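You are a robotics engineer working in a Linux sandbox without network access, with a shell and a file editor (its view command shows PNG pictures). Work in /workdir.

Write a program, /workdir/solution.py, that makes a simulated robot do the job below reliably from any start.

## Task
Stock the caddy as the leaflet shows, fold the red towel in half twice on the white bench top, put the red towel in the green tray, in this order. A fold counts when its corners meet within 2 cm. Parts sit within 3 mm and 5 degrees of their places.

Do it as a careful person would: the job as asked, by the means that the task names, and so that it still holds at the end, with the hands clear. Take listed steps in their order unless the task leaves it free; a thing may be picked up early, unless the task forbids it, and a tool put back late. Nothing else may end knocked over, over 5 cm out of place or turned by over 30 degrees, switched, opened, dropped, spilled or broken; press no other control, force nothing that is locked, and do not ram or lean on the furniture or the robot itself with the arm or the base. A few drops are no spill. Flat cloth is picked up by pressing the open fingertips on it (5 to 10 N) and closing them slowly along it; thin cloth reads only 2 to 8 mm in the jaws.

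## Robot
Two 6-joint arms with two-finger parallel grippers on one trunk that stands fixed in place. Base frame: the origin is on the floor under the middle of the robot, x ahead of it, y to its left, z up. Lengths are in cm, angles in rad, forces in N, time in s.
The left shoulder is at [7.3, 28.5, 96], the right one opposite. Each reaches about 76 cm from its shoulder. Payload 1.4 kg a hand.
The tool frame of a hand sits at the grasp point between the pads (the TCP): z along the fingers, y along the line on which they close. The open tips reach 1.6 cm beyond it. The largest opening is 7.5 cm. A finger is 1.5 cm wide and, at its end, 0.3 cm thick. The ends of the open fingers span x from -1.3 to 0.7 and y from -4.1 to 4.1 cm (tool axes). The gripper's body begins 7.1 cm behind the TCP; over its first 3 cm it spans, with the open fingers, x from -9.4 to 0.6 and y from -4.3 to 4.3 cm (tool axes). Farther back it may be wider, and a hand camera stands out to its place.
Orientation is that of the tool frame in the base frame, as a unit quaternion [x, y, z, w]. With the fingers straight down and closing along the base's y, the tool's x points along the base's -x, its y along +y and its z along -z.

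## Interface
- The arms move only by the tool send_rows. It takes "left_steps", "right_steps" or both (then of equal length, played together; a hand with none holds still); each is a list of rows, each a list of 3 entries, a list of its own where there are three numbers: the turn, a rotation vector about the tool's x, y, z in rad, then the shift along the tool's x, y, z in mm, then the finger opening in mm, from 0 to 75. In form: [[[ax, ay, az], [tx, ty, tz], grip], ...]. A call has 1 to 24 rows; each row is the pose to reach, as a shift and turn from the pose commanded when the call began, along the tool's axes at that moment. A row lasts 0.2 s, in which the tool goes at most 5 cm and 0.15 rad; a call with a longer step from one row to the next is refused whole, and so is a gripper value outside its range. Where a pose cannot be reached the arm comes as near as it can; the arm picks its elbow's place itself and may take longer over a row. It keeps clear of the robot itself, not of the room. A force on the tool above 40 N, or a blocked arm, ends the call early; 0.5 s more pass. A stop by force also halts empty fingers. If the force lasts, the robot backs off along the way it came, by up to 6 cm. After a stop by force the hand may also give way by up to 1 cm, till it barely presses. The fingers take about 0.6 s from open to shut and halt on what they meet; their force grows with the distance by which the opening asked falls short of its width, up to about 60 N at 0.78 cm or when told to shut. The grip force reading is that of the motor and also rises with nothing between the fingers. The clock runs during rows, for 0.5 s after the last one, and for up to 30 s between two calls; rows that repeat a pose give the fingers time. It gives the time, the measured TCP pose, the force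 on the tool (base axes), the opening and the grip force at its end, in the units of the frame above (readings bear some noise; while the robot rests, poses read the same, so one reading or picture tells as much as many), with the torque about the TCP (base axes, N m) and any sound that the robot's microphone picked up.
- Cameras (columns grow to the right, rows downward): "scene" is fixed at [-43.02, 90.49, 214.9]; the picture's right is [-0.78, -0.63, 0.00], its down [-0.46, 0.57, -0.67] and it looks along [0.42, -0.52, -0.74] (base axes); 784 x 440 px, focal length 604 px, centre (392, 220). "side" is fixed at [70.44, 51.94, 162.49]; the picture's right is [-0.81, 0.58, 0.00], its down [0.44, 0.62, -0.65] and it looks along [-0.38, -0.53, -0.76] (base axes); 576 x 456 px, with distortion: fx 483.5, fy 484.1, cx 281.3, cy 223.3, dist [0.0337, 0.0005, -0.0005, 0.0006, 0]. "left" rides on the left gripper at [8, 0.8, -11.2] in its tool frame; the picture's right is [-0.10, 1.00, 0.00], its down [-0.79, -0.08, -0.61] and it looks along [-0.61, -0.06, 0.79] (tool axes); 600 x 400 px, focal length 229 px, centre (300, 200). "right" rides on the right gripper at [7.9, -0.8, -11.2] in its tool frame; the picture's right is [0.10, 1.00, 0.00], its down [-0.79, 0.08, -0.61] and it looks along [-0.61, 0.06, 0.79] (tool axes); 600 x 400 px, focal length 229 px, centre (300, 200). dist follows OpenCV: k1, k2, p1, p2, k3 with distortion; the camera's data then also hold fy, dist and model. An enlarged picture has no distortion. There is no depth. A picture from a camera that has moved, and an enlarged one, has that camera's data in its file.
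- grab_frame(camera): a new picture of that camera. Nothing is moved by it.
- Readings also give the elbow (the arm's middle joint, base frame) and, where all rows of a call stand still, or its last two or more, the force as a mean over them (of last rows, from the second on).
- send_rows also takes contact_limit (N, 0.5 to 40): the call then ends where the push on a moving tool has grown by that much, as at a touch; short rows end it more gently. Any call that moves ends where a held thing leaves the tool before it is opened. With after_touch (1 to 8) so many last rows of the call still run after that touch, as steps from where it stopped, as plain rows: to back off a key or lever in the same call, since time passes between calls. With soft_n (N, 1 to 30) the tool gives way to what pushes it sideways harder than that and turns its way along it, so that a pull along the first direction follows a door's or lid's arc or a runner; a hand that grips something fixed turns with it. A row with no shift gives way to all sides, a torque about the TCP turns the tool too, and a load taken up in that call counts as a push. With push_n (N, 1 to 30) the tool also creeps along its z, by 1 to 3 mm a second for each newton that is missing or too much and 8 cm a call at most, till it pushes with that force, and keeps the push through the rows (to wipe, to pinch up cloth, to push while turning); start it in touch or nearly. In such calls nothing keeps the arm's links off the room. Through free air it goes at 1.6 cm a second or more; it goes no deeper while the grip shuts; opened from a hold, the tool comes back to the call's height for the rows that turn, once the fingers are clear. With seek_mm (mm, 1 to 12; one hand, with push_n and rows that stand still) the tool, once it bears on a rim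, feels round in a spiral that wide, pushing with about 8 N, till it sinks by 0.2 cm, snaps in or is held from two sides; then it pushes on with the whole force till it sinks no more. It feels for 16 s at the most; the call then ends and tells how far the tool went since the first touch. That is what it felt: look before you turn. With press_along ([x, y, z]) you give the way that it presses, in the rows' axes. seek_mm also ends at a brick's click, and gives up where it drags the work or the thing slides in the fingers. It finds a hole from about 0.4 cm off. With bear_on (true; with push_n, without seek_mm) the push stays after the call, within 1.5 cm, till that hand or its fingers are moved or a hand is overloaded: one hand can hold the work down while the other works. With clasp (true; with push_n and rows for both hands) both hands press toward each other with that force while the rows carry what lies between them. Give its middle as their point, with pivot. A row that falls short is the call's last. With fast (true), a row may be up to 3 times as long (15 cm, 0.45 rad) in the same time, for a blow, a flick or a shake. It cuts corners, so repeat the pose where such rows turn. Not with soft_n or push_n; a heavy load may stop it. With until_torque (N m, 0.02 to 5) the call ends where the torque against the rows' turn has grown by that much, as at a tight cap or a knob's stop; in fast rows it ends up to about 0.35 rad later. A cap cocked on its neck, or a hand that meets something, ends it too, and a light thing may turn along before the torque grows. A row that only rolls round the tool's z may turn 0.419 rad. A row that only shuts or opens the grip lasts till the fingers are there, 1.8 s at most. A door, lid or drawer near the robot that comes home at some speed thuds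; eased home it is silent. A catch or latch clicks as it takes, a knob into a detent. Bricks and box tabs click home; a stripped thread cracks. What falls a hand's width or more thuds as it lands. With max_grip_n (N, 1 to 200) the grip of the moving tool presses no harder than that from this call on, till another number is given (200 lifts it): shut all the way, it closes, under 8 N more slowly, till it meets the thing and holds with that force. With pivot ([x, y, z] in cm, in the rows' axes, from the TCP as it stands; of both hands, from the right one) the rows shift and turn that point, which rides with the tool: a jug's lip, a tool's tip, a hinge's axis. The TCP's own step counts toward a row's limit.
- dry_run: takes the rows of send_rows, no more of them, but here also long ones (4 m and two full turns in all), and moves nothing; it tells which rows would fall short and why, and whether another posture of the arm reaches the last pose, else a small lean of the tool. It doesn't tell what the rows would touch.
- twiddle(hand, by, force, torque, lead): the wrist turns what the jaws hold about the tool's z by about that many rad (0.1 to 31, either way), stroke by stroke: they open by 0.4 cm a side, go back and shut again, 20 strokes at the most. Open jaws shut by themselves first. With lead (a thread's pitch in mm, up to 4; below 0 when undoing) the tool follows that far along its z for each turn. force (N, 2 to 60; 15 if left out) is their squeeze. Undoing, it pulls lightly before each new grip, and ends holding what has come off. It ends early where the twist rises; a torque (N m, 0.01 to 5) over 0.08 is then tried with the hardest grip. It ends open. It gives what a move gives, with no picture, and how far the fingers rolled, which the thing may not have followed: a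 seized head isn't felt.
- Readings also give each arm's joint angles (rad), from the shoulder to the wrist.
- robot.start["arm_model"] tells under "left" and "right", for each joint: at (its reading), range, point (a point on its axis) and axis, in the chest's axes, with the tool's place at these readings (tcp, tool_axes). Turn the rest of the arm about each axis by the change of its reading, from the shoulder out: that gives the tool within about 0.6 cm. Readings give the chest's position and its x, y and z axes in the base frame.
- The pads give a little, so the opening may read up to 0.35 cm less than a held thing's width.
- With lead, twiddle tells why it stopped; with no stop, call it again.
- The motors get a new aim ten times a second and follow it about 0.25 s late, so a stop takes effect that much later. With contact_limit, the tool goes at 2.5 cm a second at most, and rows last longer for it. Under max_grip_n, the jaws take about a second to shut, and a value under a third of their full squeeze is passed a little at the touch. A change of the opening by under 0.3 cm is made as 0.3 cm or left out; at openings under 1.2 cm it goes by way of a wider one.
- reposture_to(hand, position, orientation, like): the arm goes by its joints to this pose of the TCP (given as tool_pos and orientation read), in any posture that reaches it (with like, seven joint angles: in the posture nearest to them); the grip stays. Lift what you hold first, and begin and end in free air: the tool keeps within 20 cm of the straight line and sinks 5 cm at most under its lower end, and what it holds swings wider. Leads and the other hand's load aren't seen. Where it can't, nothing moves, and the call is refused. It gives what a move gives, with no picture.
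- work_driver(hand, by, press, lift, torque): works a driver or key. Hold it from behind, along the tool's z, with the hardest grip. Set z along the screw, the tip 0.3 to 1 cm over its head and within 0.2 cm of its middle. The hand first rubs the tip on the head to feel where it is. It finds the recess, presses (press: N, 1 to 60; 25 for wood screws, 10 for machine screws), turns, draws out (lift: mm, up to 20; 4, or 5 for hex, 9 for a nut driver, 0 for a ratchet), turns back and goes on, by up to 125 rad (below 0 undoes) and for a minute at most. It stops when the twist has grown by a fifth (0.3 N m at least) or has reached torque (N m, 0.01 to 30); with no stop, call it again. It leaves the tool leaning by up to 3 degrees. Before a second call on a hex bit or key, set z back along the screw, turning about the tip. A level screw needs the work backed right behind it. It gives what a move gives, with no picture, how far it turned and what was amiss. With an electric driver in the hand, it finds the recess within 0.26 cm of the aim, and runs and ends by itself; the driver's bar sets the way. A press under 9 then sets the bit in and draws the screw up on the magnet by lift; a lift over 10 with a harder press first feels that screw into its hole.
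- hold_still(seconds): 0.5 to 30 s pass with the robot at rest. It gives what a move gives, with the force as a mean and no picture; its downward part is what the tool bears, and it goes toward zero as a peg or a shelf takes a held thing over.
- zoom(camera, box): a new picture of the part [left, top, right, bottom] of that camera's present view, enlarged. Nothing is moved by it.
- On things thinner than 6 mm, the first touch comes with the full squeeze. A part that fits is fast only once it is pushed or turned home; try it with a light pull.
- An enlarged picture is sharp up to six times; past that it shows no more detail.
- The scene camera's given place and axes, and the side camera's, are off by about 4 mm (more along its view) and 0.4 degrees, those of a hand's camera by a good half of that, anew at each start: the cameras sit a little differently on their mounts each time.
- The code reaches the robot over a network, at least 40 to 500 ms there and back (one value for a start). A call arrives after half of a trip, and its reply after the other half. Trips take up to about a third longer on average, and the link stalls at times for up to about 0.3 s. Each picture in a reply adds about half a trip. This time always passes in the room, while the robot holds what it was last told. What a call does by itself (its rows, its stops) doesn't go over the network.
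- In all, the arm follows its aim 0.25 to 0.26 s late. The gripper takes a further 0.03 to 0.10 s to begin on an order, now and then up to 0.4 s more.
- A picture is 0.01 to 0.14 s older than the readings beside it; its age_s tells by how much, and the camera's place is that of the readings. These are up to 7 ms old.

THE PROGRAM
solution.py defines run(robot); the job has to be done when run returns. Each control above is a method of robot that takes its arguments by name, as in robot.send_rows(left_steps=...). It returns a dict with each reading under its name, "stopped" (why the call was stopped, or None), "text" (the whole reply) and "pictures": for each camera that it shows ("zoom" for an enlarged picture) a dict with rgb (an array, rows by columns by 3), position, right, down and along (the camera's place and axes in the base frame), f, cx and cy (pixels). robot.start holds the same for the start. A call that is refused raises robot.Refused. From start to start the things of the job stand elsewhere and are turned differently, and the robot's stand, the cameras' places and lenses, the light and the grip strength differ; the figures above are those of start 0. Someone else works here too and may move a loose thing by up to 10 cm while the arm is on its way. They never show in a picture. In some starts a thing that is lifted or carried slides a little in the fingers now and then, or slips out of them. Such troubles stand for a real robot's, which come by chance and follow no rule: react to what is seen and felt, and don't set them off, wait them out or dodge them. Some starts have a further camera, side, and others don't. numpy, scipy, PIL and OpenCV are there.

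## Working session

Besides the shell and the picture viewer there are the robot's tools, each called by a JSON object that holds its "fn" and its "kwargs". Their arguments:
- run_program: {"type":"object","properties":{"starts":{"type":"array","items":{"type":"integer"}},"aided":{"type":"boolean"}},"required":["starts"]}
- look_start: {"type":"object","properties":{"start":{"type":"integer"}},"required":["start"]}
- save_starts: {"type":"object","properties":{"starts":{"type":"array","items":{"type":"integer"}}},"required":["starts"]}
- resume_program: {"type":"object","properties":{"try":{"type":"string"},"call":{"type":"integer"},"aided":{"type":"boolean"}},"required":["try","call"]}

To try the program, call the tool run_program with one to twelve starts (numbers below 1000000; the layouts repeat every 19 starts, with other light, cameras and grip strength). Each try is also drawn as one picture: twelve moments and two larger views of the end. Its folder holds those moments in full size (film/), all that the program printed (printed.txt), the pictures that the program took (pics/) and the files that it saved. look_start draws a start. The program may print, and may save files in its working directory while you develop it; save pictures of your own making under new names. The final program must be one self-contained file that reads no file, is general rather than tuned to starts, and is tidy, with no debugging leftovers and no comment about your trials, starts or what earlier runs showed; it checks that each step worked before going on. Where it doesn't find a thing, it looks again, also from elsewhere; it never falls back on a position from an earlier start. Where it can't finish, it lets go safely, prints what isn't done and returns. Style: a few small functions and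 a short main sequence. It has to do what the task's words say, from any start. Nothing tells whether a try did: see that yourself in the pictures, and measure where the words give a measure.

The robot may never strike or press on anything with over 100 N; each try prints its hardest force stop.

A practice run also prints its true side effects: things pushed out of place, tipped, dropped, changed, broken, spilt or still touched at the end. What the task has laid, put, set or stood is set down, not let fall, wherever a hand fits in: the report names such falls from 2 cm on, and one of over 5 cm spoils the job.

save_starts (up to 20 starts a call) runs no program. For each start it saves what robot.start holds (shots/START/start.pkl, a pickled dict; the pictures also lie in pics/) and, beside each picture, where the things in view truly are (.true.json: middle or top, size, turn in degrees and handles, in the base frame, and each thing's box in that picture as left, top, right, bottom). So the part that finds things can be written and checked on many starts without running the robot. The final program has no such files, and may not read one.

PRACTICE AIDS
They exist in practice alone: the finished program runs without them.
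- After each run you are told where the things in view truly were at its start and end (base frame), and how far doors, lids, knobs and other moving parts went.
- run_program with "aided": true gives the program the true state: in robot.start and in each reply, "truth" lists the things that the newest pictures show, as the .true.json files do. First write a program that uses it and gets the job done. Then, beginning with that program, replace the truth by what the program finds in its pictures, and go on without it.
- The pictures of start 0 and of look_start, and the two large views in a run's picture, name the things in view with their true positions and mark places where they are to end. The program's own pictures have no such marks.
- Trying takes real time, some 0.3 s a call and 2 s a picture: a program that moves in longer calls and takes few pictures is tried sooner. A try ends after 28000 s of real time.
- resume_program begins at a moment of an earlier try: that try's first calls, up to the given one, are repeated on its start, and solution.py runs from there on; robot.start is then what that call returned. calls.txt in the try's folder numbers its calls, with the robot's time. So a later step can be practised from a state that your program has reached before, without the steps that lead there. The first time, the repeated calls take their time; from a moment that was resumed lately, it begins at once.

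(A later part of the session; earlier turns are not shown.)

```bash
cd /workdir; cat src/e_survey.py src/f_plan.py src/g_stock.py src/i_cloth.py
```

```text
# ---------------------------------------------------------------- looking about

TRAVEL = 98.0


def bearing(hand, place):
    return heading(np.subtract(place[:2], FOOT[hand][:2, 3]))


def viewpoint(hand, target, turn, tilt, z):
    """A tool pose at height z whose camera has the target ahead of the fingers, turned and tilted as near as can be."""
    for share in (1, 0.75, 0.5, 0.25, 0):
        for more in range(tilt, tilt + 35 if share else 70, 4):
            yaw = bearing(hand, target) + share * turn
            T = tool((0, 0, z), yaw, more)
            eye = apply(T, (8, 0, -11.2))
            ahead = (eye[2] - target[2]) * np.tan(np.radians(more + 13))
            T = shifted(T, [*(target[:2] - ahead * ray(yaw) - eye[:2]), 0])
            if reachable(hand, T):
                return T
    raise Failed(f"the {hand} hand finds no place from which to see {np.round(target)}")


def rise(rig, hands):
    """Go straight up, clear of everything."""
    low = {hand: rig.at(hand) for hand in hands if rig.at(hand)[2, 3] < TRAVEL - 2.5}
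    return low and rig.move({hand: [within_reach(hand, raised(T, min(T[2, 3] + up, TRAVEL))) for up in (3, 7, 30)]
                             for hand, T in low.items()}, 15)


def travel(rig, goals):
    return rise(rig, goals) or rig.move({hand: [T] for hand, T in goals.items()}, 22, by_joints=True)


def parked(hand):
    return tool((24, 40 * SIDE[hand], 102), 25 * SIDE[hand], 15)


def seat(rig, name, z=-POCKET_DEPTH):
    """The pose of a thing in its pocket, or with its foot at some other height over the rim."""
    return rig.caddy() @ pose((*POCKETS[name][:2], z))


def caddy_bounds(rig):
    return apply(rig.caddy(), grid([-9.5, 9.5], [-11, 11], [0]).reshape(-1, 3))


def find_caddy(rig, filled=()):
    """Search the bench for the caddy: with the cameras as they stand, then from other places."""
    for place in (None, (50, -35), (50, 0), (65, -45), (38, -30)):
        if place:
            target = np.array([*place, BENCH])
            travel(rig, {"left": parked("left"), "right": viewpoint("right", target, 0, 15, 101)})
        for camera in [camera for camera in ("scene", "side", "right") if camera in rig.lenses]:
            view = rig.look(camera)
            for yaws in (range(-24, 25, 6), range(30, 331, 6)):
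                T, score = search_caddy(view, filled, (52, -12), 42, yaws)
                if score > 0.45:
                    return rig.reset("caddy", [*T[:2, 3], heading(T[:, 0])])
    raise Failed("the caddy is not to be seen")


def hide_stock(rig, view, filled):
    for name in filled:
        view.hide(hull(name, seat(rig, name), 0.2, POCKET_DEPTH))


def learn_from_caddy(rig, camera, filled=()):
    view = rig.look(camera, caddy_bounds(rig))
    yaw = heading(rig.caddy()[:, 0])
    guess, score = search_caddy(view, filled, rig.caddy()[:2, 3], 6, yaw + np.arange(-9, 10, 1.5))
    hide_stock(rig, view, filled)
    return score > 0.3 and rig.learn(view, guess) > 0.3


def calibrate(rig):
    """Look at the caddy from several sides with each hand, to learn where the hands and cameras truly are."""
    views = {"right": [(0, 22, 97), (50, 18, 95), (15, 40, 95), (-35, 25, 96), (65, 30, 97)],
             "left": [(0, 40, 100), (-28, 45, 97), (-15, 30, 103)]}
    for hand, other in (("right", "left"), ("left", "right")):
        for turn, tilt, z in views[hand]:
            centre = rig.caddy()[:3, 3]
            travel(rig, {hand: viewpoint(hand, centre, turn, tilt, z), other: parked(other)})
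            learn_from_caddy(rig, hand)
    travel(rig, {hand: parked(hand) for hand in SIDE})
    for camera in set(rig.lenses) - set(SIDE):
        learn_from_caddy(rig, camera)


def survey(rig, names):
    """Where these things stand on the bench: seen from before the caddy, and from elsewhere if need be."""
    places = grid(np.arange(16, 74, 0.5), np.arange(-72, 12, 0.5), [BENCH]).reshape(-1, 3)
    places = places[gap(places, rig.caddy(), CADDY[:2], 0, 0) > 0.5, :2]
    views, found = [], {}
    for spots in ([(-20, 19), (-21, 1), (-20, -16)], [(-7, -20), (-14, -6), (-6, 22)], [(-26, -12), (-26, 14), (-12, 32)]):
        for spot in spots:
            target = np.r_[np.maximum(rig.caddy()[:2, 3] + spot, [24, -60]), BENCH]
            travel(rig, {"right": viewpoint("right", target, -0.6 * bearing("right", target), 8, 100)})
            views.append(rig.look("right"))
        found.update({name: search_item(views, name, places) for name in names if found.get(name, (0, 0))[1] < 0.8})
        if min(score for _, score in found.values()) >= 0.8:
            break
    return {name: T for name, (T, score) in found.items() if score > 0.55}


# ---------------------------------------------------------------- planning a grasp

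PLATE = (pose((4, 0, 0)), (12, 45), 0, 86.0)


def clearance(rig, T, opening, things):
    """How near the right hand comes to the things, the caddy, the robot's plate and the room behind and beside them."""
    points, caddy = apply(T, hand_points("right", opening)), rig.caddy()
    boxes = [solid for name, at in things.items() for solid in solids(name, at)] + [PLATE, (caddy, CADDY[:2], 0, 0)]
    wrist = apply(T, np.negative(TCP))
    arm = np.r_[points, [wrist + [*(12 * ray(bearing("right", wrist))), 0] @ np.diag([T[2, 2] ** 2] * 3)]]
    behind = caddy[0, 3] + 12 + 0.5 * (arm[:, 2] - BENCH) - arm[:, 0]
    beside = arm[:, 1] - (caddy[1, 3] - 33)
    return min(behind.min(), beside.min(), *(gap(points, *box).min() for box in boxes))


def merit(rig, T, opening, things):
    """How good a tool pose is: clear of things first, with an easy wrist second."""
    q = joints("right", T)
    return min(clearance(rig, T, opening, things), 1.5) - 0.06 * q[5] ** 2 - 0.1 * (q[4] - np.pi / 2) ** 2


def best_pose(rig, name, at, hold, opening, things, rise=0.0):
    """The best tool pose for a thing that is at a pose and is held so; a round thing may be turned any way."""
    best = -np.inf, None
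    for turn in range(0, 360, 10 if name in STACKS else 180):
        upright = at @ pose(turn=UP * np.radians(turn)) @ hold
        try:
            above = within_reach("right", shifted(upright, UP * rise), 0 if name in STACKS else 20, at[:3, 3])
            T = within_reach("right", shifted(above, -UP * rise), 0 if name in STACKS else 6, at[:3, 3])
        except Failed:
            continue
        score = merit(rig, T, opening, things) - 0.05 * angle_between(T, upright)
        best = max(best, (score, T), key=lambda option: option[0])
    return best


def plan_grasp(rig, name, things):
    """The tool pose at which to take a thing so that it can also be put in its pocket."""
    others = {other: at for other, at in things.items() if other != name}
    best = -np.inf, None
    for tilt in range(0, 57, 7):
        hold = tool((0, 0, GRIP_HEIGHT[name]), 90, tilt)
        take, T = best_pose(rig, name, things[name], hold, thickness(name) + 1.8, others, 3)
        put, _ = best_pose(rig, name, seat(rig, name), hold, thickness(name) + 0.8, others, 5)
        score = min(take, put) + 0.3 * max(take, put) - 0.01 * abs(tilt - (21 if name in STACKS else 10))
        best = max(best, (score, T), key=lambda option: option[0])
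    if best[0] < -0.6:
        raise Failed(f"the hand has no room to take the {name} thing")
    return best[1]


# ---------------------------------------------------------------- stocking the caddy

def stands_near(view, name, T, span):
    """The pose of a thing if it stands within a span of this one, else None."""
    axis = np.arange(-span, span + 0.1, 0.4)
    found, score = search_item([view], name, T[:2, 3] + grid(axis, axis).reshape(-1, 2))
    return found if score > 0.5 else None


def holds(rig, name):
    return abs(rig.width("right") - thickness(name)) < 0.5


def take(rig, name, things):
    """Grip a thing where it stands. Returns its pose in the tool's frame, or None if it was not there."""
    grasp = plan_grasp(rig, name, things)
    above = within_reach("right", shifted(grasp, UP * (height(name) - GRIP_HEIGHT[name] + 3.5)))
    rig.opening["right"] = thickness(name) + 1.8
    if travel(rig, {"right": within_reach("right", raised(above, TRAVEL))}) or rig.move({"right": [above]}):
        return None
    found = stands_near(rig.look("right", hull(name, things[name], 2.5)), name, things[name], 1.6)
    if found is None:
        return None
    turn = 0 if name in STACKS else (heading(found[:, 0]) - heading(things[name][:, 0]) + 90) % 180 - 90
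    grasp = shifted(turned(grasp, UP * np.radians(turn), things[name][:3, 3]), (found - things[name])[:3, 3])
    things[name] = found
    for up in (height(name) - GRIP_HEIGHT[name] + 2.2, 1.0, 0.0):
        if rig.move({"right": [within_reach("right", shifted(grasp, UP * up))]}, 8):
            return None
    rig.grip(["right"], [0], max_grip_n=40)
    if not holds(rig, name):
        rig.grip(["right"], [thickness(name) + 1.8])
        return None
    held = inv(rig.at("right")) @ found
    across = apply(held, UP * GRIP_HEIGHT[name])[1]
    return shifted(held, (0, -across, 0))


def see_held(rig, view, name, held):
    """The held thing's pose in the tool's frame, which may have slid or swung in the fingers; None if not seen."""
    T, prior = rig.at("right"), np.diag(np.square([0.015, 0.1, 0.015, 0.5, 0.2, 0.5]))
    best = 0.0, None
    for swing, slide in grid([0, -0.12, 0.12, -0.26, 0.26, -0.42, 0.42], [0, 0.9, 1.8]).reshape(-1, 2):
        guess = pose(turn=(0, swing, 0)) @ held @ pose(-UP * slide)
        x, _, share = fit_outline(view, item_outline(name, guess), T, prior, 0.45)
        best = max(best, (share, pose(x[3:], x[:3]) @ guess), key=lambda option: option[0])
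        if share > 0.62:
            break
    return best[1] if best[0] > 0.35 else None


def sight(rig, name, held, filled):
    """Look past the held thing at the caddy. Returns the thing's pose in the tool's frame, or None if the caddy is gone."""
    near = apply(seat(rig, name, 0), grid([-6, 6], [-6, 6], [0]).reshape(-1, 3))
    view = rig.look("right", np.r_[hull(name, rig.at("right") @ held, 0.5), near])
    free = view.free.copy()
    view.hide(hull(name, rig.at("right") @ held, 0.3))
    hide_stock(rig, view, filled)
    if rig.learn(view, nudge=0.1) < 0.5:
        return None
    view.free = free
    seen = see_held(rig, view, name, held)
    return held if seen is None else seen


def over_pocket(rig, name, held, aim, z):
    """The tool pose, turned about as the aim is, that has the held thing's foot at a height over its pocket's rim."""
    at = seat(rig, name, z)
    step = 1 if name in STACKS else 180
    options = [at @ pose(turn=UP * np.radians(turn)) @ inv(held) for turn in range(0, 360, step)]
    T = max(options, key=lambda T: np.trace(T[:3, :3].T @ aim[:3, :3]))
    return within_reach("right", T, pivot=at[:3, 3])


def foot(rig, name, held):
    return apply(inv(seat(rig, name, 0)) @ rig.at("right") @ held, (0, 0, 0))


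def lower_in(rig, name, held, aim, aside):
    """Lower the held thing by steps, each making up for the miss of the one before. Tells whether it went in."""
    def go(z):
        return rig.move({"right": [shifted(over_pocket(rig, name, held, aim, z), aside)]}, 5)

    for _ in range(3):
        if go(1.5) or go(0.9) or go(0.4):
            return False
        if norm(foot(rig, name, held)[:2] - aside[:2]) < 0.1:
            break
    if go(-1.1) or foot(rig, name, held)[2] > -0.45:
        return False
    rig.send({"right": [rig.read("right"), shifted(rig.read("right"), -UP * (foot(rig, name, held)[2] + POCKET_DEPTH + 0.1))]})
    return foot(rig, name, held)[2] < 0.9 - POCKET_DEPTH


def put_in(rig, name, held, things, filled):
    """Carry the held thing to its pocket and set it in. Tells whether it went in."""
    others = {other: T for other, T in things.items() if other != name}
    for aside in [(0, 0), (0, 0), (0.15, 0), (-0.15, 0), (0, 0.15), (0, -0.15), (0.3, 0), (-0.3, 0)]:
        _, aim = best_pose(rig, name, seat(rig, name), inv(held), thickness(name) + 0.8, others, 5)
        if aim is None:
            return False
        if norm(foot(rig, name, held)[:2]) > 2:
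            travel(rig, {"right": within_reach("right", raised(aim, TRAVEL))})
            seen = sight(rig, name, held, filled) if holds(rig, name) else held
            if seen is None:
                refind_caddy(rig, things, filled)
                continue
            held = seen
        if not holds(rig, name):
            return False
        rig.move({"right": [over_pocket(rig, name, held, aim, 2.6)]}, 10)
        rig.move({"right": [over_pocket(rig, name, held, aim, 2.0)]}, 5)
        seen = sight(rig, name, held, filled)
        if seen is None:
            refind_caddy(rig, things, filled)
            continue
        held = seen
        if holds(rig, name) and lower_in(rig, name, held, aim, np.r_[ray(heading(-aim[:, 0])) @ [aside, (-aside[1], aside[0])], 0]):
            rig.grip(["right"], [thickness(name) + 1.0] * 2)
            return True
        rig.move({"right": [within_reach("right", shifted(rig.at("right"), UP * 3))]}, 8)
    return False


def refind_caddy(rig, things, filled):
    travel(rig, {"right": parked("right")})
    find_caddy(rig, filled)
    for turn in (30, -20):
        travel(rig, {"right": viewpoint("right", rig.caddy()[:3, 3], turn, 20, 101)})
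        learn_from_caddy(rig, "right", filled)
    things.update({name: seat(rig, name) for name in filled})


def is_seated(rig, name):
    """Rise from a pocket and see whether its thing stands in it."""
    rise(rig, ["right"])
    T = seat(rig, name)
    view = rig.look("right", hull(name, T, 2.0))
    view.hide(apply(T, grid([-2.5, 2.5], [-4.5, 4.5], [0]).reshape(-1, 3)))
    x, _, share = fit_outline(view, item_outline(name), T, np.diag(np.square([0.05, 0.05, 0.02, 0.3, 0.3, 0.5])), 0.5)
    return share > 0.3 and norm(x[3:]) < 1.0 and norm(x[:2]) < 0.12


def stock_caddy(rig):
    things, filled = survey(rig, list(POCKETS)), []
    for name in POCKETS:
        for _ in range(4):
            held = take(rig, name, things) if name in things else None
            if held is not None and put_in(rig, name, held, things, filled) and is_seated(rig, name):
                break
            if holds(rig, name):
                raise Failed(f"the {name} thing does not go into its pocket")
            rig.opening["right"] = 7.5
            things = {**survey(rig, [other for other in POCKETS if other not in filled]),
                      **{other: things[other] for other in filled}}
        else:
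            raise Failed(f"the {name} thing is not in its pocket")
        things[name] = seat(rig, name)
        filled.append(name)


# ---------------------------------------------------------------- handling cloth

def fingertips(hand, xy, lift, yaw):
    """The tool pose with the fingertips level over a place, as upright as the reach and the robot's plate allow."""
    tip = np.array([*xy[:2], BENCH + lift])
    toward = (bearing(hand, tip) - yaw + 180) % 360 - 180
    for share in np.arange(0, 1.01, 0.1):
        for tilt in sorted(range(-16, 72 if abs(toward) * (1 - share) < 35 else 42, 2), key=lambda tilt: abs(tilt - 6)):
            T = tool((0, 0, 0), yaw + share * toward, tilt)
            T = shifted(T, tip + UP * 0.6 * abs(np.sin(np.radians(tilt))) - apply(T, (0, 0, 1.6)))
            if reachable(hand, T) and gap(apply(T, hand_points(hand, 4)), *PLATE).min() > 2.5:
                return T
    raise Failed(f"{tip.round()} is out of the {hand} hand's reach")


def tips(rig, hand):
    return apply(rig.at(hand), (0, 0, 1.6))


def hover(rig, spots, opening, lift=6):
    """Bring each hand's open fingers over its spot, given as a place and a yaw."""
    for hand in spots:
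        rig.opening[hand] = opening
    if any(norm(tips(rig, hand)[:2] - xy) > 6 for hand, (xy, _) in spots.items()):
        travel(rig, {hand: fingertips(hand, xy, 19, yaw) for hand, (xy, yaw) in spots.items()})
    rig.move({hand: [fingertips(hand, xy, lift, yaw)] for hand, (xy, yaw) in spots.items()}, 15)


def pinch(rig, spots, opening, depth=1.8):
    """Press the fingertips on the cloth, close them along it and lift a little. Tells whether each hand holds some."""
    for lift in (1.8, -depth):
        rig.move({hand: [fingertips(hand, xy, lift, yaw)] for hand, (xy, yaw) in spots.items()}, 7)
    rig.grip(spots, [*np.arange(opening - 0.5, 0.9, -0.5), 0], max_grip_n=200)
    rig.move({hand: [shifted(rig.at(hand), UP * (depth + 2.5))] for hand in spots}, 7)
    return all(rig.width(hand) > 0.13 for hand in spots)


def let_go(rig, hands, opening=3.0):
    rig.grip(hands, list(np.linspace(0, opening, 4)[1:]))
    rig.move({hand: [within_reach(hand, shifted(rig.at(hand), UP * 4))] for hand in hands}, 6)
    rise(rig, hands)
```

```bash
cd /workdir; cat dev/e4.py dev/xlog.py dev/tab.py dev/vw.py dev/build.sh dev/lib.py dev/mock.py; ls runs | tail -20
```

```text
KIND={'horn':'signal horn','lotion':'sun lotion bottle','spray':'sting spray can','teal':'lesson wax block','grey':'lesson wax block'}
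def true_rel(rig,name):
    "true centre of the nearest such item, relative to its seat's centre, in the true caddy frame"
    tr=rig.now.get('truth') or [];c=[t for t in tr if t['name']=='lesson caddy' and 'centre' in t]
    if c: rig.tc=standing(c[0]['centre'],c[0]['yaw']+90,77)
    c=[t for t in tr if t['name']==KIND.get(name,'face zinc stick')]
    if not c or not hasattr(rig,'tc'): return None
    f=lambda t:apply(inv(rig.tc),t['centre'])-[*POCKETS[name][:2],height(name)/2]
    t=min(c,key=lambda t:norm(f(t)[:2]));return f(t),t['tilt']
def wrap(fn,before=None,after=None):
    f=globals()[fn]
    def g(*a,**k):
        if before: before(*a,**k)
        r=f(*a,**k)
        if after: after(r,*a,**k)
        return r
    globals()[fn]=g
def _tag(t):
    def b(rig,name=None,*a,**k): rig.tag=t;rig.extra['name']=name if isinstance(name,str) else None
    return b
wrap('survey',_tag('survey'),lambda r,rig,names:rig.say('survey',{k:v[:2,3].round(1).tolist() for k,v in r.items()}))
def _tk(rig,name,things): rig.tag='take';rig.extra=dict(name=name,things=dict(things))
wrap('take',_tk,lambda r,rig,name,things:rig.say('take',name,r is not None,rig.width('right'),rig.now['right_gripper_force'],'moved',(things[name]-rig.extra['things'][name])[:2,3],'tilt',round(np.degrees(np.arcsin(-rig.at('right')[2,0])))))
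def _sb(rig,name,held,filled): rig.tag='sight';rig.extra.update(name=name,item=held,filled=list(filled))
def _sa(r,rig,name,held,filled):
    if r is None: return rig.say('  sight NO CADDY')
    I=inv(seat(rig,name,0))@rig.at('right')@r;t=true_rel(rig,name)
    rig.say('  sight','NOITEM' if r is held else '','foot',foot(rig,name,r),'dheld',(r-held)[:3,3],round(angle_between(r,held),1),'err',t and apply(I,UP*height(name)/2)-UP*height(name)/2-t[0],'tilt',round(np.degrees(np.arccos(min(I[2,2],1))),1),t and t[1])
wrap('sight',_sb,_sa)
def _lb(rig,name,held,aim,aside): rig.trace=lambda:foot(rig,name,held);rig.traced=[]
def _la(r,rig,name,held,aim,aside): rig.trace=None;rig.say('  lower',r,' '.join(str(v) for v in rig.traced[-5:]),len(rig.traced),'true',true_rel(rig,name))
wrap('lower_in',_lb,_la)
wrap('is_seated',_tag('seated'),lambda r,rig,name:rig.say('  seated',r,true_rel(rig,name)))
wrap('refind_caddy',lambda rig,*a:rig.say('REFIND'))

def clear_yaw(h,xy,yaw): return yaw
def corners(rig):
    t=[t for t in rig.now['truth'] if t['name']=='red towel']
    if t: rig.tw=t[0]
    return apply(rig.off,rig.tw['own_corners'])
def report(rig,tag,cams=('scene',)):
    C=corners(rig);rig.tag=tag;rig.extra=dict(off=rig.off)
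    for c in cams:
        if c in rig.lenses: rig.look(c,None if c in SIDE else grid([C[:,0].min()-8,C[:,0].max()+8],[C[:,1].min()-8,C[:,1].max()+8],[74,max(80,C[:,2].max())]).reshape(-1,3))
    C=corners(rig);rig.say(tag,'w',rig.width('left'),rig.width('right'),C.round(1).tolist(),rig.tw['lies_open'],rig.tw['top_z'],'tips',*[tips(rig,h).round(1) for h in SIDE if rig.width(h)<2.5])
    return C
def overview(rig,tag):
    C=corners(rig);m=np.array([(C[:,0].min()+C[:,0].max())/2-4,C[:,1].mean(),74])
    for h in SIDE: rig.opening[h]=7.5
    travel(rig,{'left':viewpoint('left',m,-.5*bearing('left',m),14,103),'right':parked('right')});return report(rig,tag,('left','scene','side'))
def dry(rig,h,T):
    s=twist(inv(rig.read(h))@rig.read_tool(h,T))
    try: r=rig.robot.dry_run(**{h+'_steps':[[s[:3].tolist(),(10*s[3:]).tolist(),40]]});rig.say('dry',h,list(r),r['text'][-300:])
    except Exception as e: rig.say('dry err',e)
def x_towel(rig,s,var):
    B=apply(rig.off,[*TAB[s]['B'],74]);yc=B[1]-.5;xf=max(B[0]-33.5,24);x0=max(B[0]-33,27)
    Y={'left':-45,'right':45}
    def both(x,z,w,y=None): return {h:fingertips(h,(x,(yc if y is None else y)+SIDE[h]*w/2),z,Y[h]) for h in SIDE}
    def run_(L,speed=11): return rig.move({h:[l[h] for l in L] for h in SIDE},speed)
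    C=overview(rig,'start');m=np.array(apply(rig.off,rig.tw['centre']))
    for h,k in (('left',0),('right',3)):
        C=corners(rig);d=unit((m-C[k])[:2]);xy=C[k][:2]+var['in0']*d;sp={h:(xy,clear_yaw(h,xy,np.clip(heading(d),-50,50)))}
        hover(rig,sp,4.0);report(rig,'over '+h,(h,))
        if s in(18,7,16): dry(rig,h,fingertips(h,xy,0,sp[h][1]))
        ok=pinch(rig,sp,4.0);rig.say('pinch',h,ok,sp[h],tips(rig,h));report(rig,'pinched '+h,(h,))
        if h=='left': rig.move({h:[fingertips(h,(x0+2,max(xy[1]+4,C[3][1]+27)),5,-45)]},10)
    run_([both(x0+5,16,31),both(x0+8,31,33)])
    w=33
    for k in range(7):
        a=norm(tips(rig,'left')-tips(rig,'right'));run_([both(x0+8,31,a+1.4)],5);b=norm(tips(rig,'left')-tips(rig,'right'));C=corners(rig)
        rig.say('  stretch',round(a,2),round(b,2),round(norm(C[0]-C[3]),1),rig.width('left'),rig.width('right'),rig.now['left_ft_force'],rig.now['right_ft_force'])
        if b-a<.7 or b>39: break
    w=b-.3;run_([both(x0+8,31,b-1)],5);report(rig,'hang1',('scene','side'))
    run_([both(xf+30,31,w)]);run_([both(xf+27,26,w),both(xf+15,13.5,w),both(xf+5,3.5,w),both(xf+1.3,1.2,w)]);report(rig,'laid1')
    run_([both(xf+1.3,.5,w)],5);let_go(rig,SIDE);C=overview(rig,'flat1')
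    near=C[np.argsort(C[:,0])[:2]];near=near[np.argsort(-near[:,1])];G={}
    for k,h in enumerate(SIDE):
        u=unit((near[1-k]-near[k])[:2]);v=np.array([-u[1],u[0]])*SIDE[h]
        if var['p1']=='diag': iu,iv,op,yaw=1.3,1.3,4.5,heading(u+v)
        if var['p1']=='hem': iu,iv,op,yaw=1.3,1.3,4.0,heading(u);Y={'left':-90,'right':90}
        xy=near[k][:2]+iu*u+iv*v;G[h]=(xy,clear_yaw(h,xy,yaw))
    hover(rig,G,op);report(rig,'over2',SIDE);ok=pinch(rig,G,op);report(rig,'lift2',('left','right'));w=40-2*iu-.2
    run_([both(x0+6,12,w),both(x0+4,31.5,w),both(x0-3,30.5,w)]);report(rig,'hang2',('scene','side'))
    run_([both(x0+1,26.5,w),both(x0+16,12,w)]);C=report(rig,'half',('scene','side','left','right'))
    def over(d,z):
        C=corners(rig);low=C[[1,2]];low=low[np.argsort(-low[:,1])];u=unit((low[0]-low[1])[:2]);v=np.array([u[1],-u[0]])
        return {h:fingertips(h,low.mean(0)[:2]+SIDE[h]*w/2*u+v*d,z,Y[h]) for h in SIDE}
    run_([over(11,10.5),over(7,7)],8);report(rig,'near',('left','right'))
    run_([over(3.5,4),over(iv,2)],6);report(rig,'above',('left','right'));run_([over(iv,.7)],5);report(rig,'fold1 held',('scene','left','right'))
    let_go(rig,SIDE);C=overview(rig,'fold1');rig.say('F1',norm(C[0]-C[1]).round(1),norm(C[2]-C[3]).round(1))
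    L=C[np.argsort(-C[:,1])[:2]].mean(0)[:2];R=C[np.argsort(C[:,1])[:2]].mean(0)[:2];u=unit(L-R);v=np.array([u[1],-u[0]])
    al,ins,op,yaw={'F1':(7,1.6,5.5,heading(v)),'F2':(4,1.6,5.5,heading(v)),'F3':(7,1.3,7,heading(-u)),'F4':(1.6,1.6,5,heading(v-u))}[var['f2']]
    p=L+al*v-ins*u;yaw=clear_yaw('left',p,yaw);sp={'left':(p,yaw)};hover(rig,sp,op);report(rig,'over3',('left',));pinch(rig,sp,op);report(rig,'lift3',('left','scene'))
    q=R+al*v+ins*u;mid=(p+q)/2;r=norm(p-q)/2
    def arc(a):
        xy=mid+u*r*np.cos(a);T=fingertips('left',(30,20),0,yaw);tip=np.r_[xy,75.2+.8*r*np.sin(a)]
        return within_reach('left',shifted(T,tip-apply(T,(0,0,1.6))),70,tip)
    rig.move({'left':[arc(a) for a in np.radians([25,55,90,125,150])]},9);report(rig,'fold2 near',('left','scene'))
    rig.move({'left':[arc(a) for a in np.radians([168,180])]},6);report(rig,'fold2 held',('left','scene'))
    let_go(rig,['left'],4.5);C=overview(rig,'fold2');rig.say('F2',max(norm(a-b) for a in C for b in C).round(1))
    K=C[[2,3]].mean(0)[:2]
    al,ins,op,yaw={'T3':(5,2.6,7,heading(-u)),'T4':(9,2.6,7,heading(-u)),'T5':(2.2,2.2,7,heading(v-u)),'T6':(2.5,2.4,6.5,heading(-u))}[var['t']]
    p=K+al*u+ins*v;yaw=clear_yaw('left',p,yaw);sp={'left':(p,yaw)};hover(rig,sp,op);report(rig,'over4',('left',));pinch(rig,sp,op);report(rig,'pinch4',('left',))
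    tr=B[:2]+[-17,36];turn=90-heading(v)
    rig.move({'left':[fingertips('left',p+v*1.5,6,yaw),fingertips('left',p+v*5+u*(9-al)*.5,16,yaw),fingertips('left',p+v*6+u*(10-al),26,yaw)]},10);report(rig,'lift4',('left','scene','side'))
    e=tr+[10-al,-7.5+ins*.6];c=tr+[0,4];H={'T5':22,'T6':22,'T3':18,'T4':16}[var['t']]
    rig.move({'left':[fingertips('left',(p+c)/2,27,yaw+turn/2),fingertips('left',c,27,yaw+turn)]},12)
    o=e+unit(c-e)*min(H*.55,norm(c-e)+3)
    rig.move({'left':[fingertips('left',xy,z,yaw+turn) for xy,z in ((o,H+1),(o,H*.7),((o+e)/2,H*.35),(e,2.2))]},8);report(rig,'tray held',('scene','left'))
    let_go(rig,['left'],4.5);C=overview(rig,'end');rig.say('END',max(norm(a-b) for a in C for b in C).round(1),'tray',tr)
VAR=lambda s:dict(in0=[1.4,1.8][s%2],p1=['diag','diag','hem'][s%3],f2=['F1','F2','F3','F4'][s%4],t=['T3','T4','T5','T6'][(s//3)%4])
def run(robot):
    rig=Rig(robot);s=layout(robot)
    try:
        rig.tag='find';find_caddy(rig);rig.tag='cal';calibrate(rig)
        rig.off=rig.caddy()@inv(standing(np.add(TAB[s]['B'],[-8.5,-37.5]),0,77));rig.say('layout',s,VAR(s),rig.off[:2,3])
        try: stock_caddy(rig);rig.say('STOCKED')
        except Failed as e: rig.say('FAILED',e);rig.grip(['right'],[7.5])
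        travel(rig,{'right':parked('right')});x_towel(rig,s,VAR(s))
    except Exception: rig.say(traceback.format_exc())


# ---- development only
import pickle, time, os, traceback
np.set_printoptions(precision=2, suppress=True, linewidth=200)
_Rig = Rig
class Rig(_Rig):
    def __init__(s, robot):
        _Rig.__init__(s, robot); s.n = 0; s.tag = ''; s.t0 = time.time(); s.truth = robot.start.get('truth', []); s.extra = {}
    def view(s, camera, picture):
        v = _Rig.view(s, camera, picture)
        p = dict(picture); p['rgb'] = None
        with open('views.pkl', 'ab') as f:
            pickle.dump(dict(n=s.n, tag=s.tag, cam=camera, pic=p, png=cv2.imencode('.png', picture['rgb'])[1], T=v.T, white=v.white, errors=s.errors.copy(), doubt=s.doubt.copy(), mounts=s.mounts,
                             now={k: x for k, x in s.now.items() if k not in ('pictures', 'arm_model')}, truth=s.now.get('truth'), extra=dict(s.extra), at={h: s.at(h) for h in SIDE}), f)
        s.n += 1
        return v
    def send(s, paths, openings=None, **o):
        r = _Rig.send(s, paths, openings, **o)
        if r: s.say('STOP', r[:110])
        if getattr(s,'trace',None): s.traced.append(s.trace())
        return r
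    def say(s, *a):
        with open('log.txt','a') as f: print(f"[{s.now['t']:.0f} {time.time()-s.t0:.0f} p{s.n}]", *a, file=f)

TAB={0: {'key': [18.6, -63.1, 27.3, -1.2], 'B': [56.6, -3.0], 'items': {'horn': [(30.0), (-32.8), -91], 'lotion': [(25.6), (-50.3), -70], 'spray': [(26.9), (-41.4), 83], 'teal': [(27.7), (-61.5), 25], 'grey': [(34.0), (-41.8), -172], 'pink': [(46.4), (-61.5), 135], 'green': [(42.3), (-55.6), -11], 'blue': [(32.7), (-23.3), 120], 'yellow': [(28.1), (-11.9), 60]}}, 1: {'key': [27.3, -28.6, 27.4, 3.6], 'B': [56.6, 12.0], 'items': {'horn': [(31.9), (-45.5), 51], 'lotion': [(21.0), (-13.1), 132], 'spray': [(34.0), (-18.1), 9], 'teal': [(27.1), (-26.3), -124], 'grey': [(41.7), (-40.7), -91], 'pink': [(33.5), (-11.1), -7], 'green': [(28.3), (-39.0), -82], 'blue': [(27.7), (-13.0), 26], 'yellow': [(35.7), (-31.1), -2]}}, 2: {'key': [22.9, -49.6, 26.9, 5.2], 'B': [71.6, 12.0], 'items': {'horn': [(48.0), (-41.0), 88], 'lotion': [(49.1), (-34.8), -12], 'spray': [(47.1), (-13.6), 175], 'teal': [(39.2), (-48.1), 17], 'grey': [(39.2), (-31.9), 84], 'pink': [(62.1), (-49.0), -8], 'green': [(55.6), (-39.8), 12], 'blue': [(45.9), (-5.2), -127], 'yellow': [(49.4), (-23.3), 102]}}, 3: {'key': [18.4, -53.0, 27.2, -1.2], 'B': [61.6, 2.0], 'items': {'horn': [(55.0), (-50.5), 172], 'lotion': [(29.5), (-40.5), 24], 'spray': [(45.0), (-17.4), -109], 'teal': [(36.3), (-56.0), 77], 'grey': [(47.0), (-56.2), 116], 'pink': [(32.8), (-22.7), 156], 'green': [(37.0), (-50.9), -92], 'blue': [(39.1), (-26.4), 19], 'yellow': [(38.3), (-15.5), -67]}}, 4: {'key': [30.6, -32.9, 27.3, -2.3], 'B': [61.6, 2.0], 'items': {'horn': [(37.5), (-29.0), 48], 'lotion': [(36.4), (-40.8), 5], 'spray': [(29.6), (-12.5), -106], 'teal': [(28.7), (-48.3), 0], 'grey': [(37.2), (-52.1), 45], 'pink':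 [(29.3), (-36.3), 68], 'green': [(34.3), (-62.0), -73], 'blue': [(34.5), (-21.0), -96], 'yellow': [(30.7), (-29.6), 125]}}, 5: {'key': [31.2, -24.2, 26.6, 5.8], 'B': [61.6, 7.0], 'items': {'horn': [(38.7), (-37.9), -74], 'lotion': [(38.5), (-25.9), 95], 'spray': [(44.7), (-14.1), 159], 'teal': [(30.8), (-43.3), 126], 'grey': [(35.2), (-52.4), -131], 'pink': [(49.6), (-49.6), -18], 'green': [(33.3), (-15.6), 16], 'blue': [(27.7), (-24.2), 117], 'yellow': [(32.7), (-25.5), 169]}}, 6: {'key': [31.9, -27.9, 27.1, 4.3], 'B': [56.6, 7.0], 'items': {'horn': [(52.7), (-9.4), -138], 'lotion': [(33.6), (-32.4), -38], 'spray': [(33.2), (-19.5), -14], 'teal': [(36.1), (-45.8), -72], 'grey': [(24.0), (-39.0), -68], 'pink': [(24.5), (-21.3), 156], 'green': [(50.5), (-49.9), 159], 'blue': [(27.6), (-53.3), 44], 'yellow': [(37.5), (-13.0), -108]}}, 7: {'key': [31.6, -23.7, 26.8, 5.2], 'B': [56.6, 7.0], 'items': {'horn': [(27.5), (-32.1), 8], 'lotion': [(25.0), (-56.0), -102], 'spray': [(32.9), (-12.7), 144], 'teal': [(43.5), (-47.1), -90], 'grey': [(29.0), (-45.0), 0], 'pink': [(38.2), (-56.7), 26], 'green': [(42.7), (-10.5), 98], 'blue': [(32.9), (-36.7), 84], 'yellow': [(34.0), (-31.5), 18]}}, 8: {'key': [32.8, -42.1, 27.2, -1.1], 'B': [61.6, 2.0], 'items': {'horn': [(29.0), (-46.8), -79], 'lotion': [(36.5), (-45.5), 136], 'spray': [(38.5), (-36.2), -6], 'teal': [(36.0), (-61.1), -173], 'grey': [(56.2), (-54.5), -70], 'pink': [(38.1), (-23.6), -40], 'green': [(29.3), (-53.4), 101], 'blue': [(30.0), (-27.1), -144], 'yellow': [(31.9), (-14.2), -4]}}, 9: {'key': [18.9, -52.4, 27.3, 0.5], 'B': [66.6, 7.0], 'items': {'horn': [(38.7), (-54.1), 17], 'lotion': [(44.3), (-31.6), 8], 'spray': [(50.0), (-12.8), -105], 'teal': [(41.9), (-38.0), -102], 'grey': [(31.9), (-51.6), -177], 'pink': [(36.2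), (-12.0), 4], 'green': [(34.7), (-39.4), -173], 'blue': [(35.2), (-21.0), -15], 'yellow': [(44.3), (-44.9), 107]}}, 10: {'key': [31.1, -24.3, 27.4, 0.4], 'B': [61.6, 2.0], 'items': {'horn': [(28.8), (-60.0), 118], 'lotion': [(52.1), (-59.4), 71], 'spray': [(50.1), (-20.1), 112], 'teal': [(38.3), (-58.1), -145], 'grey': [(40.2), (-19.9), -88], 'pink': [(39.7), (-37.2), -13], 'green': [(30.4), (-12.8), 93], 'blue': [(37.6), (-25.9), -116], 'yellow': [(29.7), (-37.1), -48]}}, 11: {'key': [29.1, -26.6, 27.2, -1.7], 'B': [61.6, 2.0], 'items': {'horn': [(51.3), (-61.4), -146], 'lotion': [(44.9), (-54.1), -5], 'spray': [(38.9), (-37.5), 25], 'teal': [(30.8), (-56.2), 113], 'grey': [(31.0), (-40.0), 177], 'pink': [(31.1), (-29.6), 145], 'green': [(37.1), (-17.5), -15], 'blue': [(35.8), (-45.1), 71], 'yellow': [(33.7), (-10.9), 102]}}, 12: {'key': [31.2, -24.1, 27.2, 2.9], 'B': [66.6, 7.0], 'items': {'horn': [(42.2), (-22.7), -50], 'lotion': [(35.0), (-12.1), 73], 'spray': [(42.6), (-30.6), -67], 'teal': [(45.6), (-51.7), 90], 'grey': [(40.3), (-58.3), 72], 'pink': [(35.9), (-35.8), 61], 'green': [(35.3), (-28.2), 158], 'blue': [(50.8), (-46.2), -93], 'yellow': [(37.1), (-48.0), -41]}}, 13: {'key': [33.3, -30.7, 27.2, 2.8], 'B': [56.6, 7.0], 'items': {'horn': [(28.4), (-21.9), 170], 'lotion': [(40.6), (-50.0), -158], 'spray': [(23.3), (-49.1), -165], 'teal': [(32.1), (-54.2), -48], 'grey': [(33.5), (-30.5), -22], 'pink': [(34.5), (-19.9), -81], 'green': [(34.4), (-43.9), -80], 'blue': [(49.9), (-11.2), -121], 'yellow': [(33.0), (-13.4), -16]}}, 14: {'key': [25.7, -59.0, 27.3, 1.6], 'B': [66.6, 7.0], 'items': {'horn': [(43.3), (-12.6), -76], 'lotion': [(63.1), (-47.1), -62], 'spray': [(32.6), (-24.3), -74], 'teal': [(37.0), (-44.2), -137], 'grey': [(43.4), (-34.7), 33], 'pink':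 [(39.0), (-52.4), -111], 'green': [(43.8), (-57.8), -73], 'blue': [(36.6), (-15.2), -129], 'yellow': [(38.9), (-26.7), 27]}}, 15: {'key': [27.7, -36.6, 27.2, -1.4], 'B': [66.6, -3.0], 'items': {'horn': [(57.0), (-63.2), 73], 'lotion': [(35.2), (-32.7), 76], 'spray': [(35.6), (-14.5), -118], 'teal': [(36.3), (-60.8), 124], 'grey': [(36.0), (-50.8), -126], 'pink': [(39.8), (-26.4), 168], 'green': [(45.7), (-47.6), -2], 'blue': [(54.3), (-21.0), 175], 'yellow': [(38.8), (-39.4), -130]}}, 16: {'key': [20.7, -51.6, 27.1, 1.4], 'B': [56.6, 7.0], 'items': {'horn': [(51.3), (-45.5), 90], 'lotion': [(32.7), (-38.0), -81], 'spray': [(26.2), (-16.4), -179], 'teal': [(27.7), (-54.2), -154], 'grey': [(43.6), (-16.1), -86], 'pink': [(27.1), (-33.9), -90], 'green': [(35.8), (-52.7), -21], 'blue': [(41.2), (-47.2), -76], 'yellow': [(33.7), (-16.4), 103]}}, 17: {'key': [35.0, -35.4, 27.4, 0.7], 'B': [61.6, 2.0], 'items': {'horn': [(35.2), (-17.7), -84], 'lotion': [(38.5), (-33.1), 144], 'spray': [(29.7), (-41.1), 156], 'teal': [(31.2), (-61.4), 34], 'grey': [(38.1), (-50.7), -80], 'pink': [(31.3), (-31.1), 103], 'green': [(38.9), (-59.4), 39], 'blue': [(41.7), (-17.2), 22], 'yellow': [(29.2), (-18.4), -101]}}, 18: {'key': [27.8, -33.7, 27.4, -0.7], 'B': [51.6, 7.0], 'items': {'horn': [(35.5), (-13.9), 126], 'lotion': [(28.3), (-29.0), 47], 'spray': [(19.9), (-27.5), -169], 'teal': [(21.9), (-47.6), 77], 'grey': [(39.0), (-49.3), -44], 'pink': [(25.2), (-20.4), -154], 'green': [(23.0), (-56.3), 30], 'blue': [(28.0), (-41.5), 125], 'yellow': [(21.7), (-15.3), 113]}}}
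def layout(robot):
    k=np.array(robot.start['right_tool_pos'][:2]+robot.start['left_tool_pos'][:2])
    return min(TAB,key=lambda s:norm(k-TAB[s]['key']))
from lib import *
import sys
def views(run):
    out=[]
    with open(glob.glob(f'/workdir/runs/{run}')[0]+'/views.pkl','rb') as f:
        while True:
            try: out.append(pickle.load(f))
            except EOFError: return out
def img(e): return cv2.imdecode(e['png'],1)
def mkview(e):
    v=View(e['cam'],dict(e['pic'],rgb=img(e)),e['T'],e['white'])
    if e['cam'] in SIDE: v.hide_hand(inv(e['mounts'][e['cam']]),e['now'][e['cam']+'_width'])
    return v
def tile(i,label,H=300):
    h,w=i.shape[:2]
    if w>1.5*h: i=i[:,(w-int(1.5*h))//2:][:,:int(1.5*h)]
    i=cv2.resize(i,(int(i.shape[1]*H/h),H),interpolation=cv2.INTER_AREA).copy();cv2.putText(i,label,(5,16),0,.5,(255,255,0),1);return i
if __name__=='__main__':
    ims=[]
    for run in sys.argv[1].split(','):
        for e in views(run):
            n,tag,cam=e['n'],e['tag'],e['cam'];name=e['extra'].get('name')
            if eval(sys.argv[2]): ims.append(tile(img(e),f"{run.split('t')[-1]}:{n} {cam} {tag}",int(sys.argv[4]) if len(sys.argv)>4 else 260))
    sheet(ims,int(sys.argv[3]) if len(sys.argv)>3 else 4,'/workdir/v/a.png');print(len(ims))
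#!/bin/bash
# build.sh [extra dev files...]
cd /workdir; cat src/[a-y]_*.py "$@" > solution.py; python3 -m py_compile solution.py && wc -l solution.py
import glob
from util import load,truth,sheet,pic,pickle,Image,json
for _f in sorted(glob.glob('/workdir/src/[a-y]_*.py')): exec(compile(open(_f).read(),_f,'exec'))
np.set_printoptions(precision=2,suppress=True,linewidth=170)
def camT(c): return pose(c['position'],Rotation.from_matrix(np.stack([c['right'],c['down'],c['along']],1)).as_matrix())
def bench_of(s): return np.array([t for t in truth(s) if t['name']=='white bench top'][0]['top'])
def draw(view,outline,T,k=1,im=None,col=(0,255,0)):
    if im is None: im=cv2.resize(view.rgb.astype(np.uint8),None,fx=k,fy=k,interpolation=cv2.INTER_CUBIC)
    for c,P,N in outline(apply(inv(T),view.T[:3,3])):
        for p in view.project(apply(T,P[:,0])): cv2.circle(im,tuple(np.clip(np.rint((p*k-.5)*8),-1e6,1e6).astype(int)),6,col if c else (255,255,255),-1,cv2.LINE_AA,3)
    return im
ORDER=['horn','lotion','spray','teal','grey','pink','green','blue','yellow']
def true_items(s):
    """true start places by colour name (union over the cameras' lists)"""
    best=max((truth(s,c) for c in ('scene','side','right','left')),key=lambda T:sum(t['name'].split()[-1] in('horn','bottle','can','block','stick') for t in T))
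    T=[t for t in best if t['name'].split()[-1] in('horn','bottle','can','block','stick')]
    assert len(T)==9,s
    return {n:standing(t['centre'],t['yaw']+90) for n,t in zip(ORDER,T)}
def rd(r,h): return pose(r[h+'_tool_pos'],Rotation.from_quat(r[h+'_orientation']).as_matrix())
class FakeRobot:
    def __init__(s,start): s.start=start
def bounds(name,T,m=0): return hull(name,T,m,-m)
import sys,os,pickle,json,numpy as np
from scipy.spatial.transform import Rotation
from util import load,truth
G={};exec(compile(open('/workdir/solution.py').read(),'solution.py','exec'),G)
pose,inv,SIDE=G['pose'],np.linalg.inv,G['SIDE']
class Mock:
    class Refused(Exception): pass
    def __init__(s,k):
        s.start=load(k);s.start['truth']=truth(k,'side')+truth(k);s.r={a:b for a,b in s.start.items() if a!='pictures'};s.t=0
        s.T={h:pose(s.r[h+'_tool_pos'],Rotation.from_quat(s.r[h+'_orientation']).as_matrix()) for h in SIDE}
        s.m={h:inv(s.T[h])@G['camera_pose'](s.start['pictures'][h]) for h in SIDE}
    def send_rows(s,**k):
        for h in SIDE:
            if h+'_steps' in k:
                R=k[h+'_steps'];assert 1<=len(R)<=24;p=s.T[h];A=p
                for rv,t,g in R:
                    T=A@pose(np.array(t)/10,rv);d=G['twist'](inv(p)@T);p=T
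                    assert np.linalg.norm(d[:3])<=.15 and np.linalg.norm(d[3:])<=5 and 0<=g<=75,(d,g)
                    q=G['joints'](h,T)
                    if not((q>G['JOINT_LOW']-[0,.08,.2,.05,.1,.08]).all() and (q<G['JOINT_HIGH']+[0,.05,.2,.05,.1,.08]).all()): print('  !!limit',h,T[:3,3].round(1),q.round(2))
                s.T[h]=T;s.r[h+'_tool_pos']=T[:3,3].tolist();s.r[h+'_orientation']=Rotation.from_matrix(T[:3,:3]).as_quat().tolist();s.r[h+'_width']=g/10;n=len(R)
        s.t+=.5+.2*n;s.r.update(t=s.t,stopped=None,text='');return dict(s.r)
    def pic(s,c):
        p=dict(s.start['pictures'][c])
        if c in SIDE: T=s.T[c]@s.m[c];p.update(position=T[:3,3],right=T[:3,0],down=T[:3,1],along=T[:3,2])
        return p
    def dry_run(s,**k): return dict(text='')
    def grab_frame(s,camera): return dict(pictures={camera:s.pic(camera)})
    def zoom(s,camera,box):
        h,w=s.start['pictures'][camera]['rgb'].shape[:2];assert 0<=box[0]<box[2]<=w and 0<=box[1]<box[3]<=h,box
        return dict(pictures={'zoom':s.pic(camera)})
import lib
def fake(k):
    it=lib.true_items(k)
    G['survey']=lambda rig,names:{n:it[n] for n in names}
    G['stands_near']=lambda view,name,T,span:T
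    G['sight']=lambda rig,name,held,filled:held
    G['is_seated']=lambda rig,name:G['rise'](rig,['right']) or True
    G['holds']=lambda rig,name:rig.opening['right']==0
    c0=G.setdefault('c0',G['corners']);B=lib.bench_of(k);x0=max(B[0]-33,27);y=B[1]
    def corners(rig):
        C=c0(rig);t=rig.tag
        if t in('flat1','over2','lift2'): return np.array([(x0,y+20,74),(x0+28,y+20,74),(x0+28,y-20,74),(x0,y-20,74)])
        if t in('half','near','above','fold1 held','fold1','over3'): return np.array([(x0,y+20,74),(x0,y+20,74),(x0,y-20,74),(x0,y-20,74)])
        if t in('fold2','over4','end'): return np.array([(x0,y-20,74)]*4)
        return C
    G['corners']=corners;G['stock_caddy']=lambda rig:None
    G['calibrate']=lambda rig:None
    G['find_caddy']=lambda rig:rig.reset('caddy',[*(lib.bench_of(k)[:2]+[-8.5,-37.5]),0])
os.makedirs('/tmp/mock',exist_ok=True);os.chdir('/tmp/mock')
for k in eval(sys.argv[1]):
    print('=====',k);fake(k);G['run'](Mock(k));os.system('rm -f views.pkl; grep -v "^.[0-9 p]*. [a-z0-9 ]* w " log.txt|grep -v stretch|cut -c1-200; rm -f log.txt')
005_start13
005_start14
005_start18
005_start2
005_start3
005_start4
005_start7
005_start9
006_start0
006_start1
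006_start11
006_start12
006_start13
006_start14
006_start15
006_start18
006_start2
006_start4
006_start7
006_start9
```

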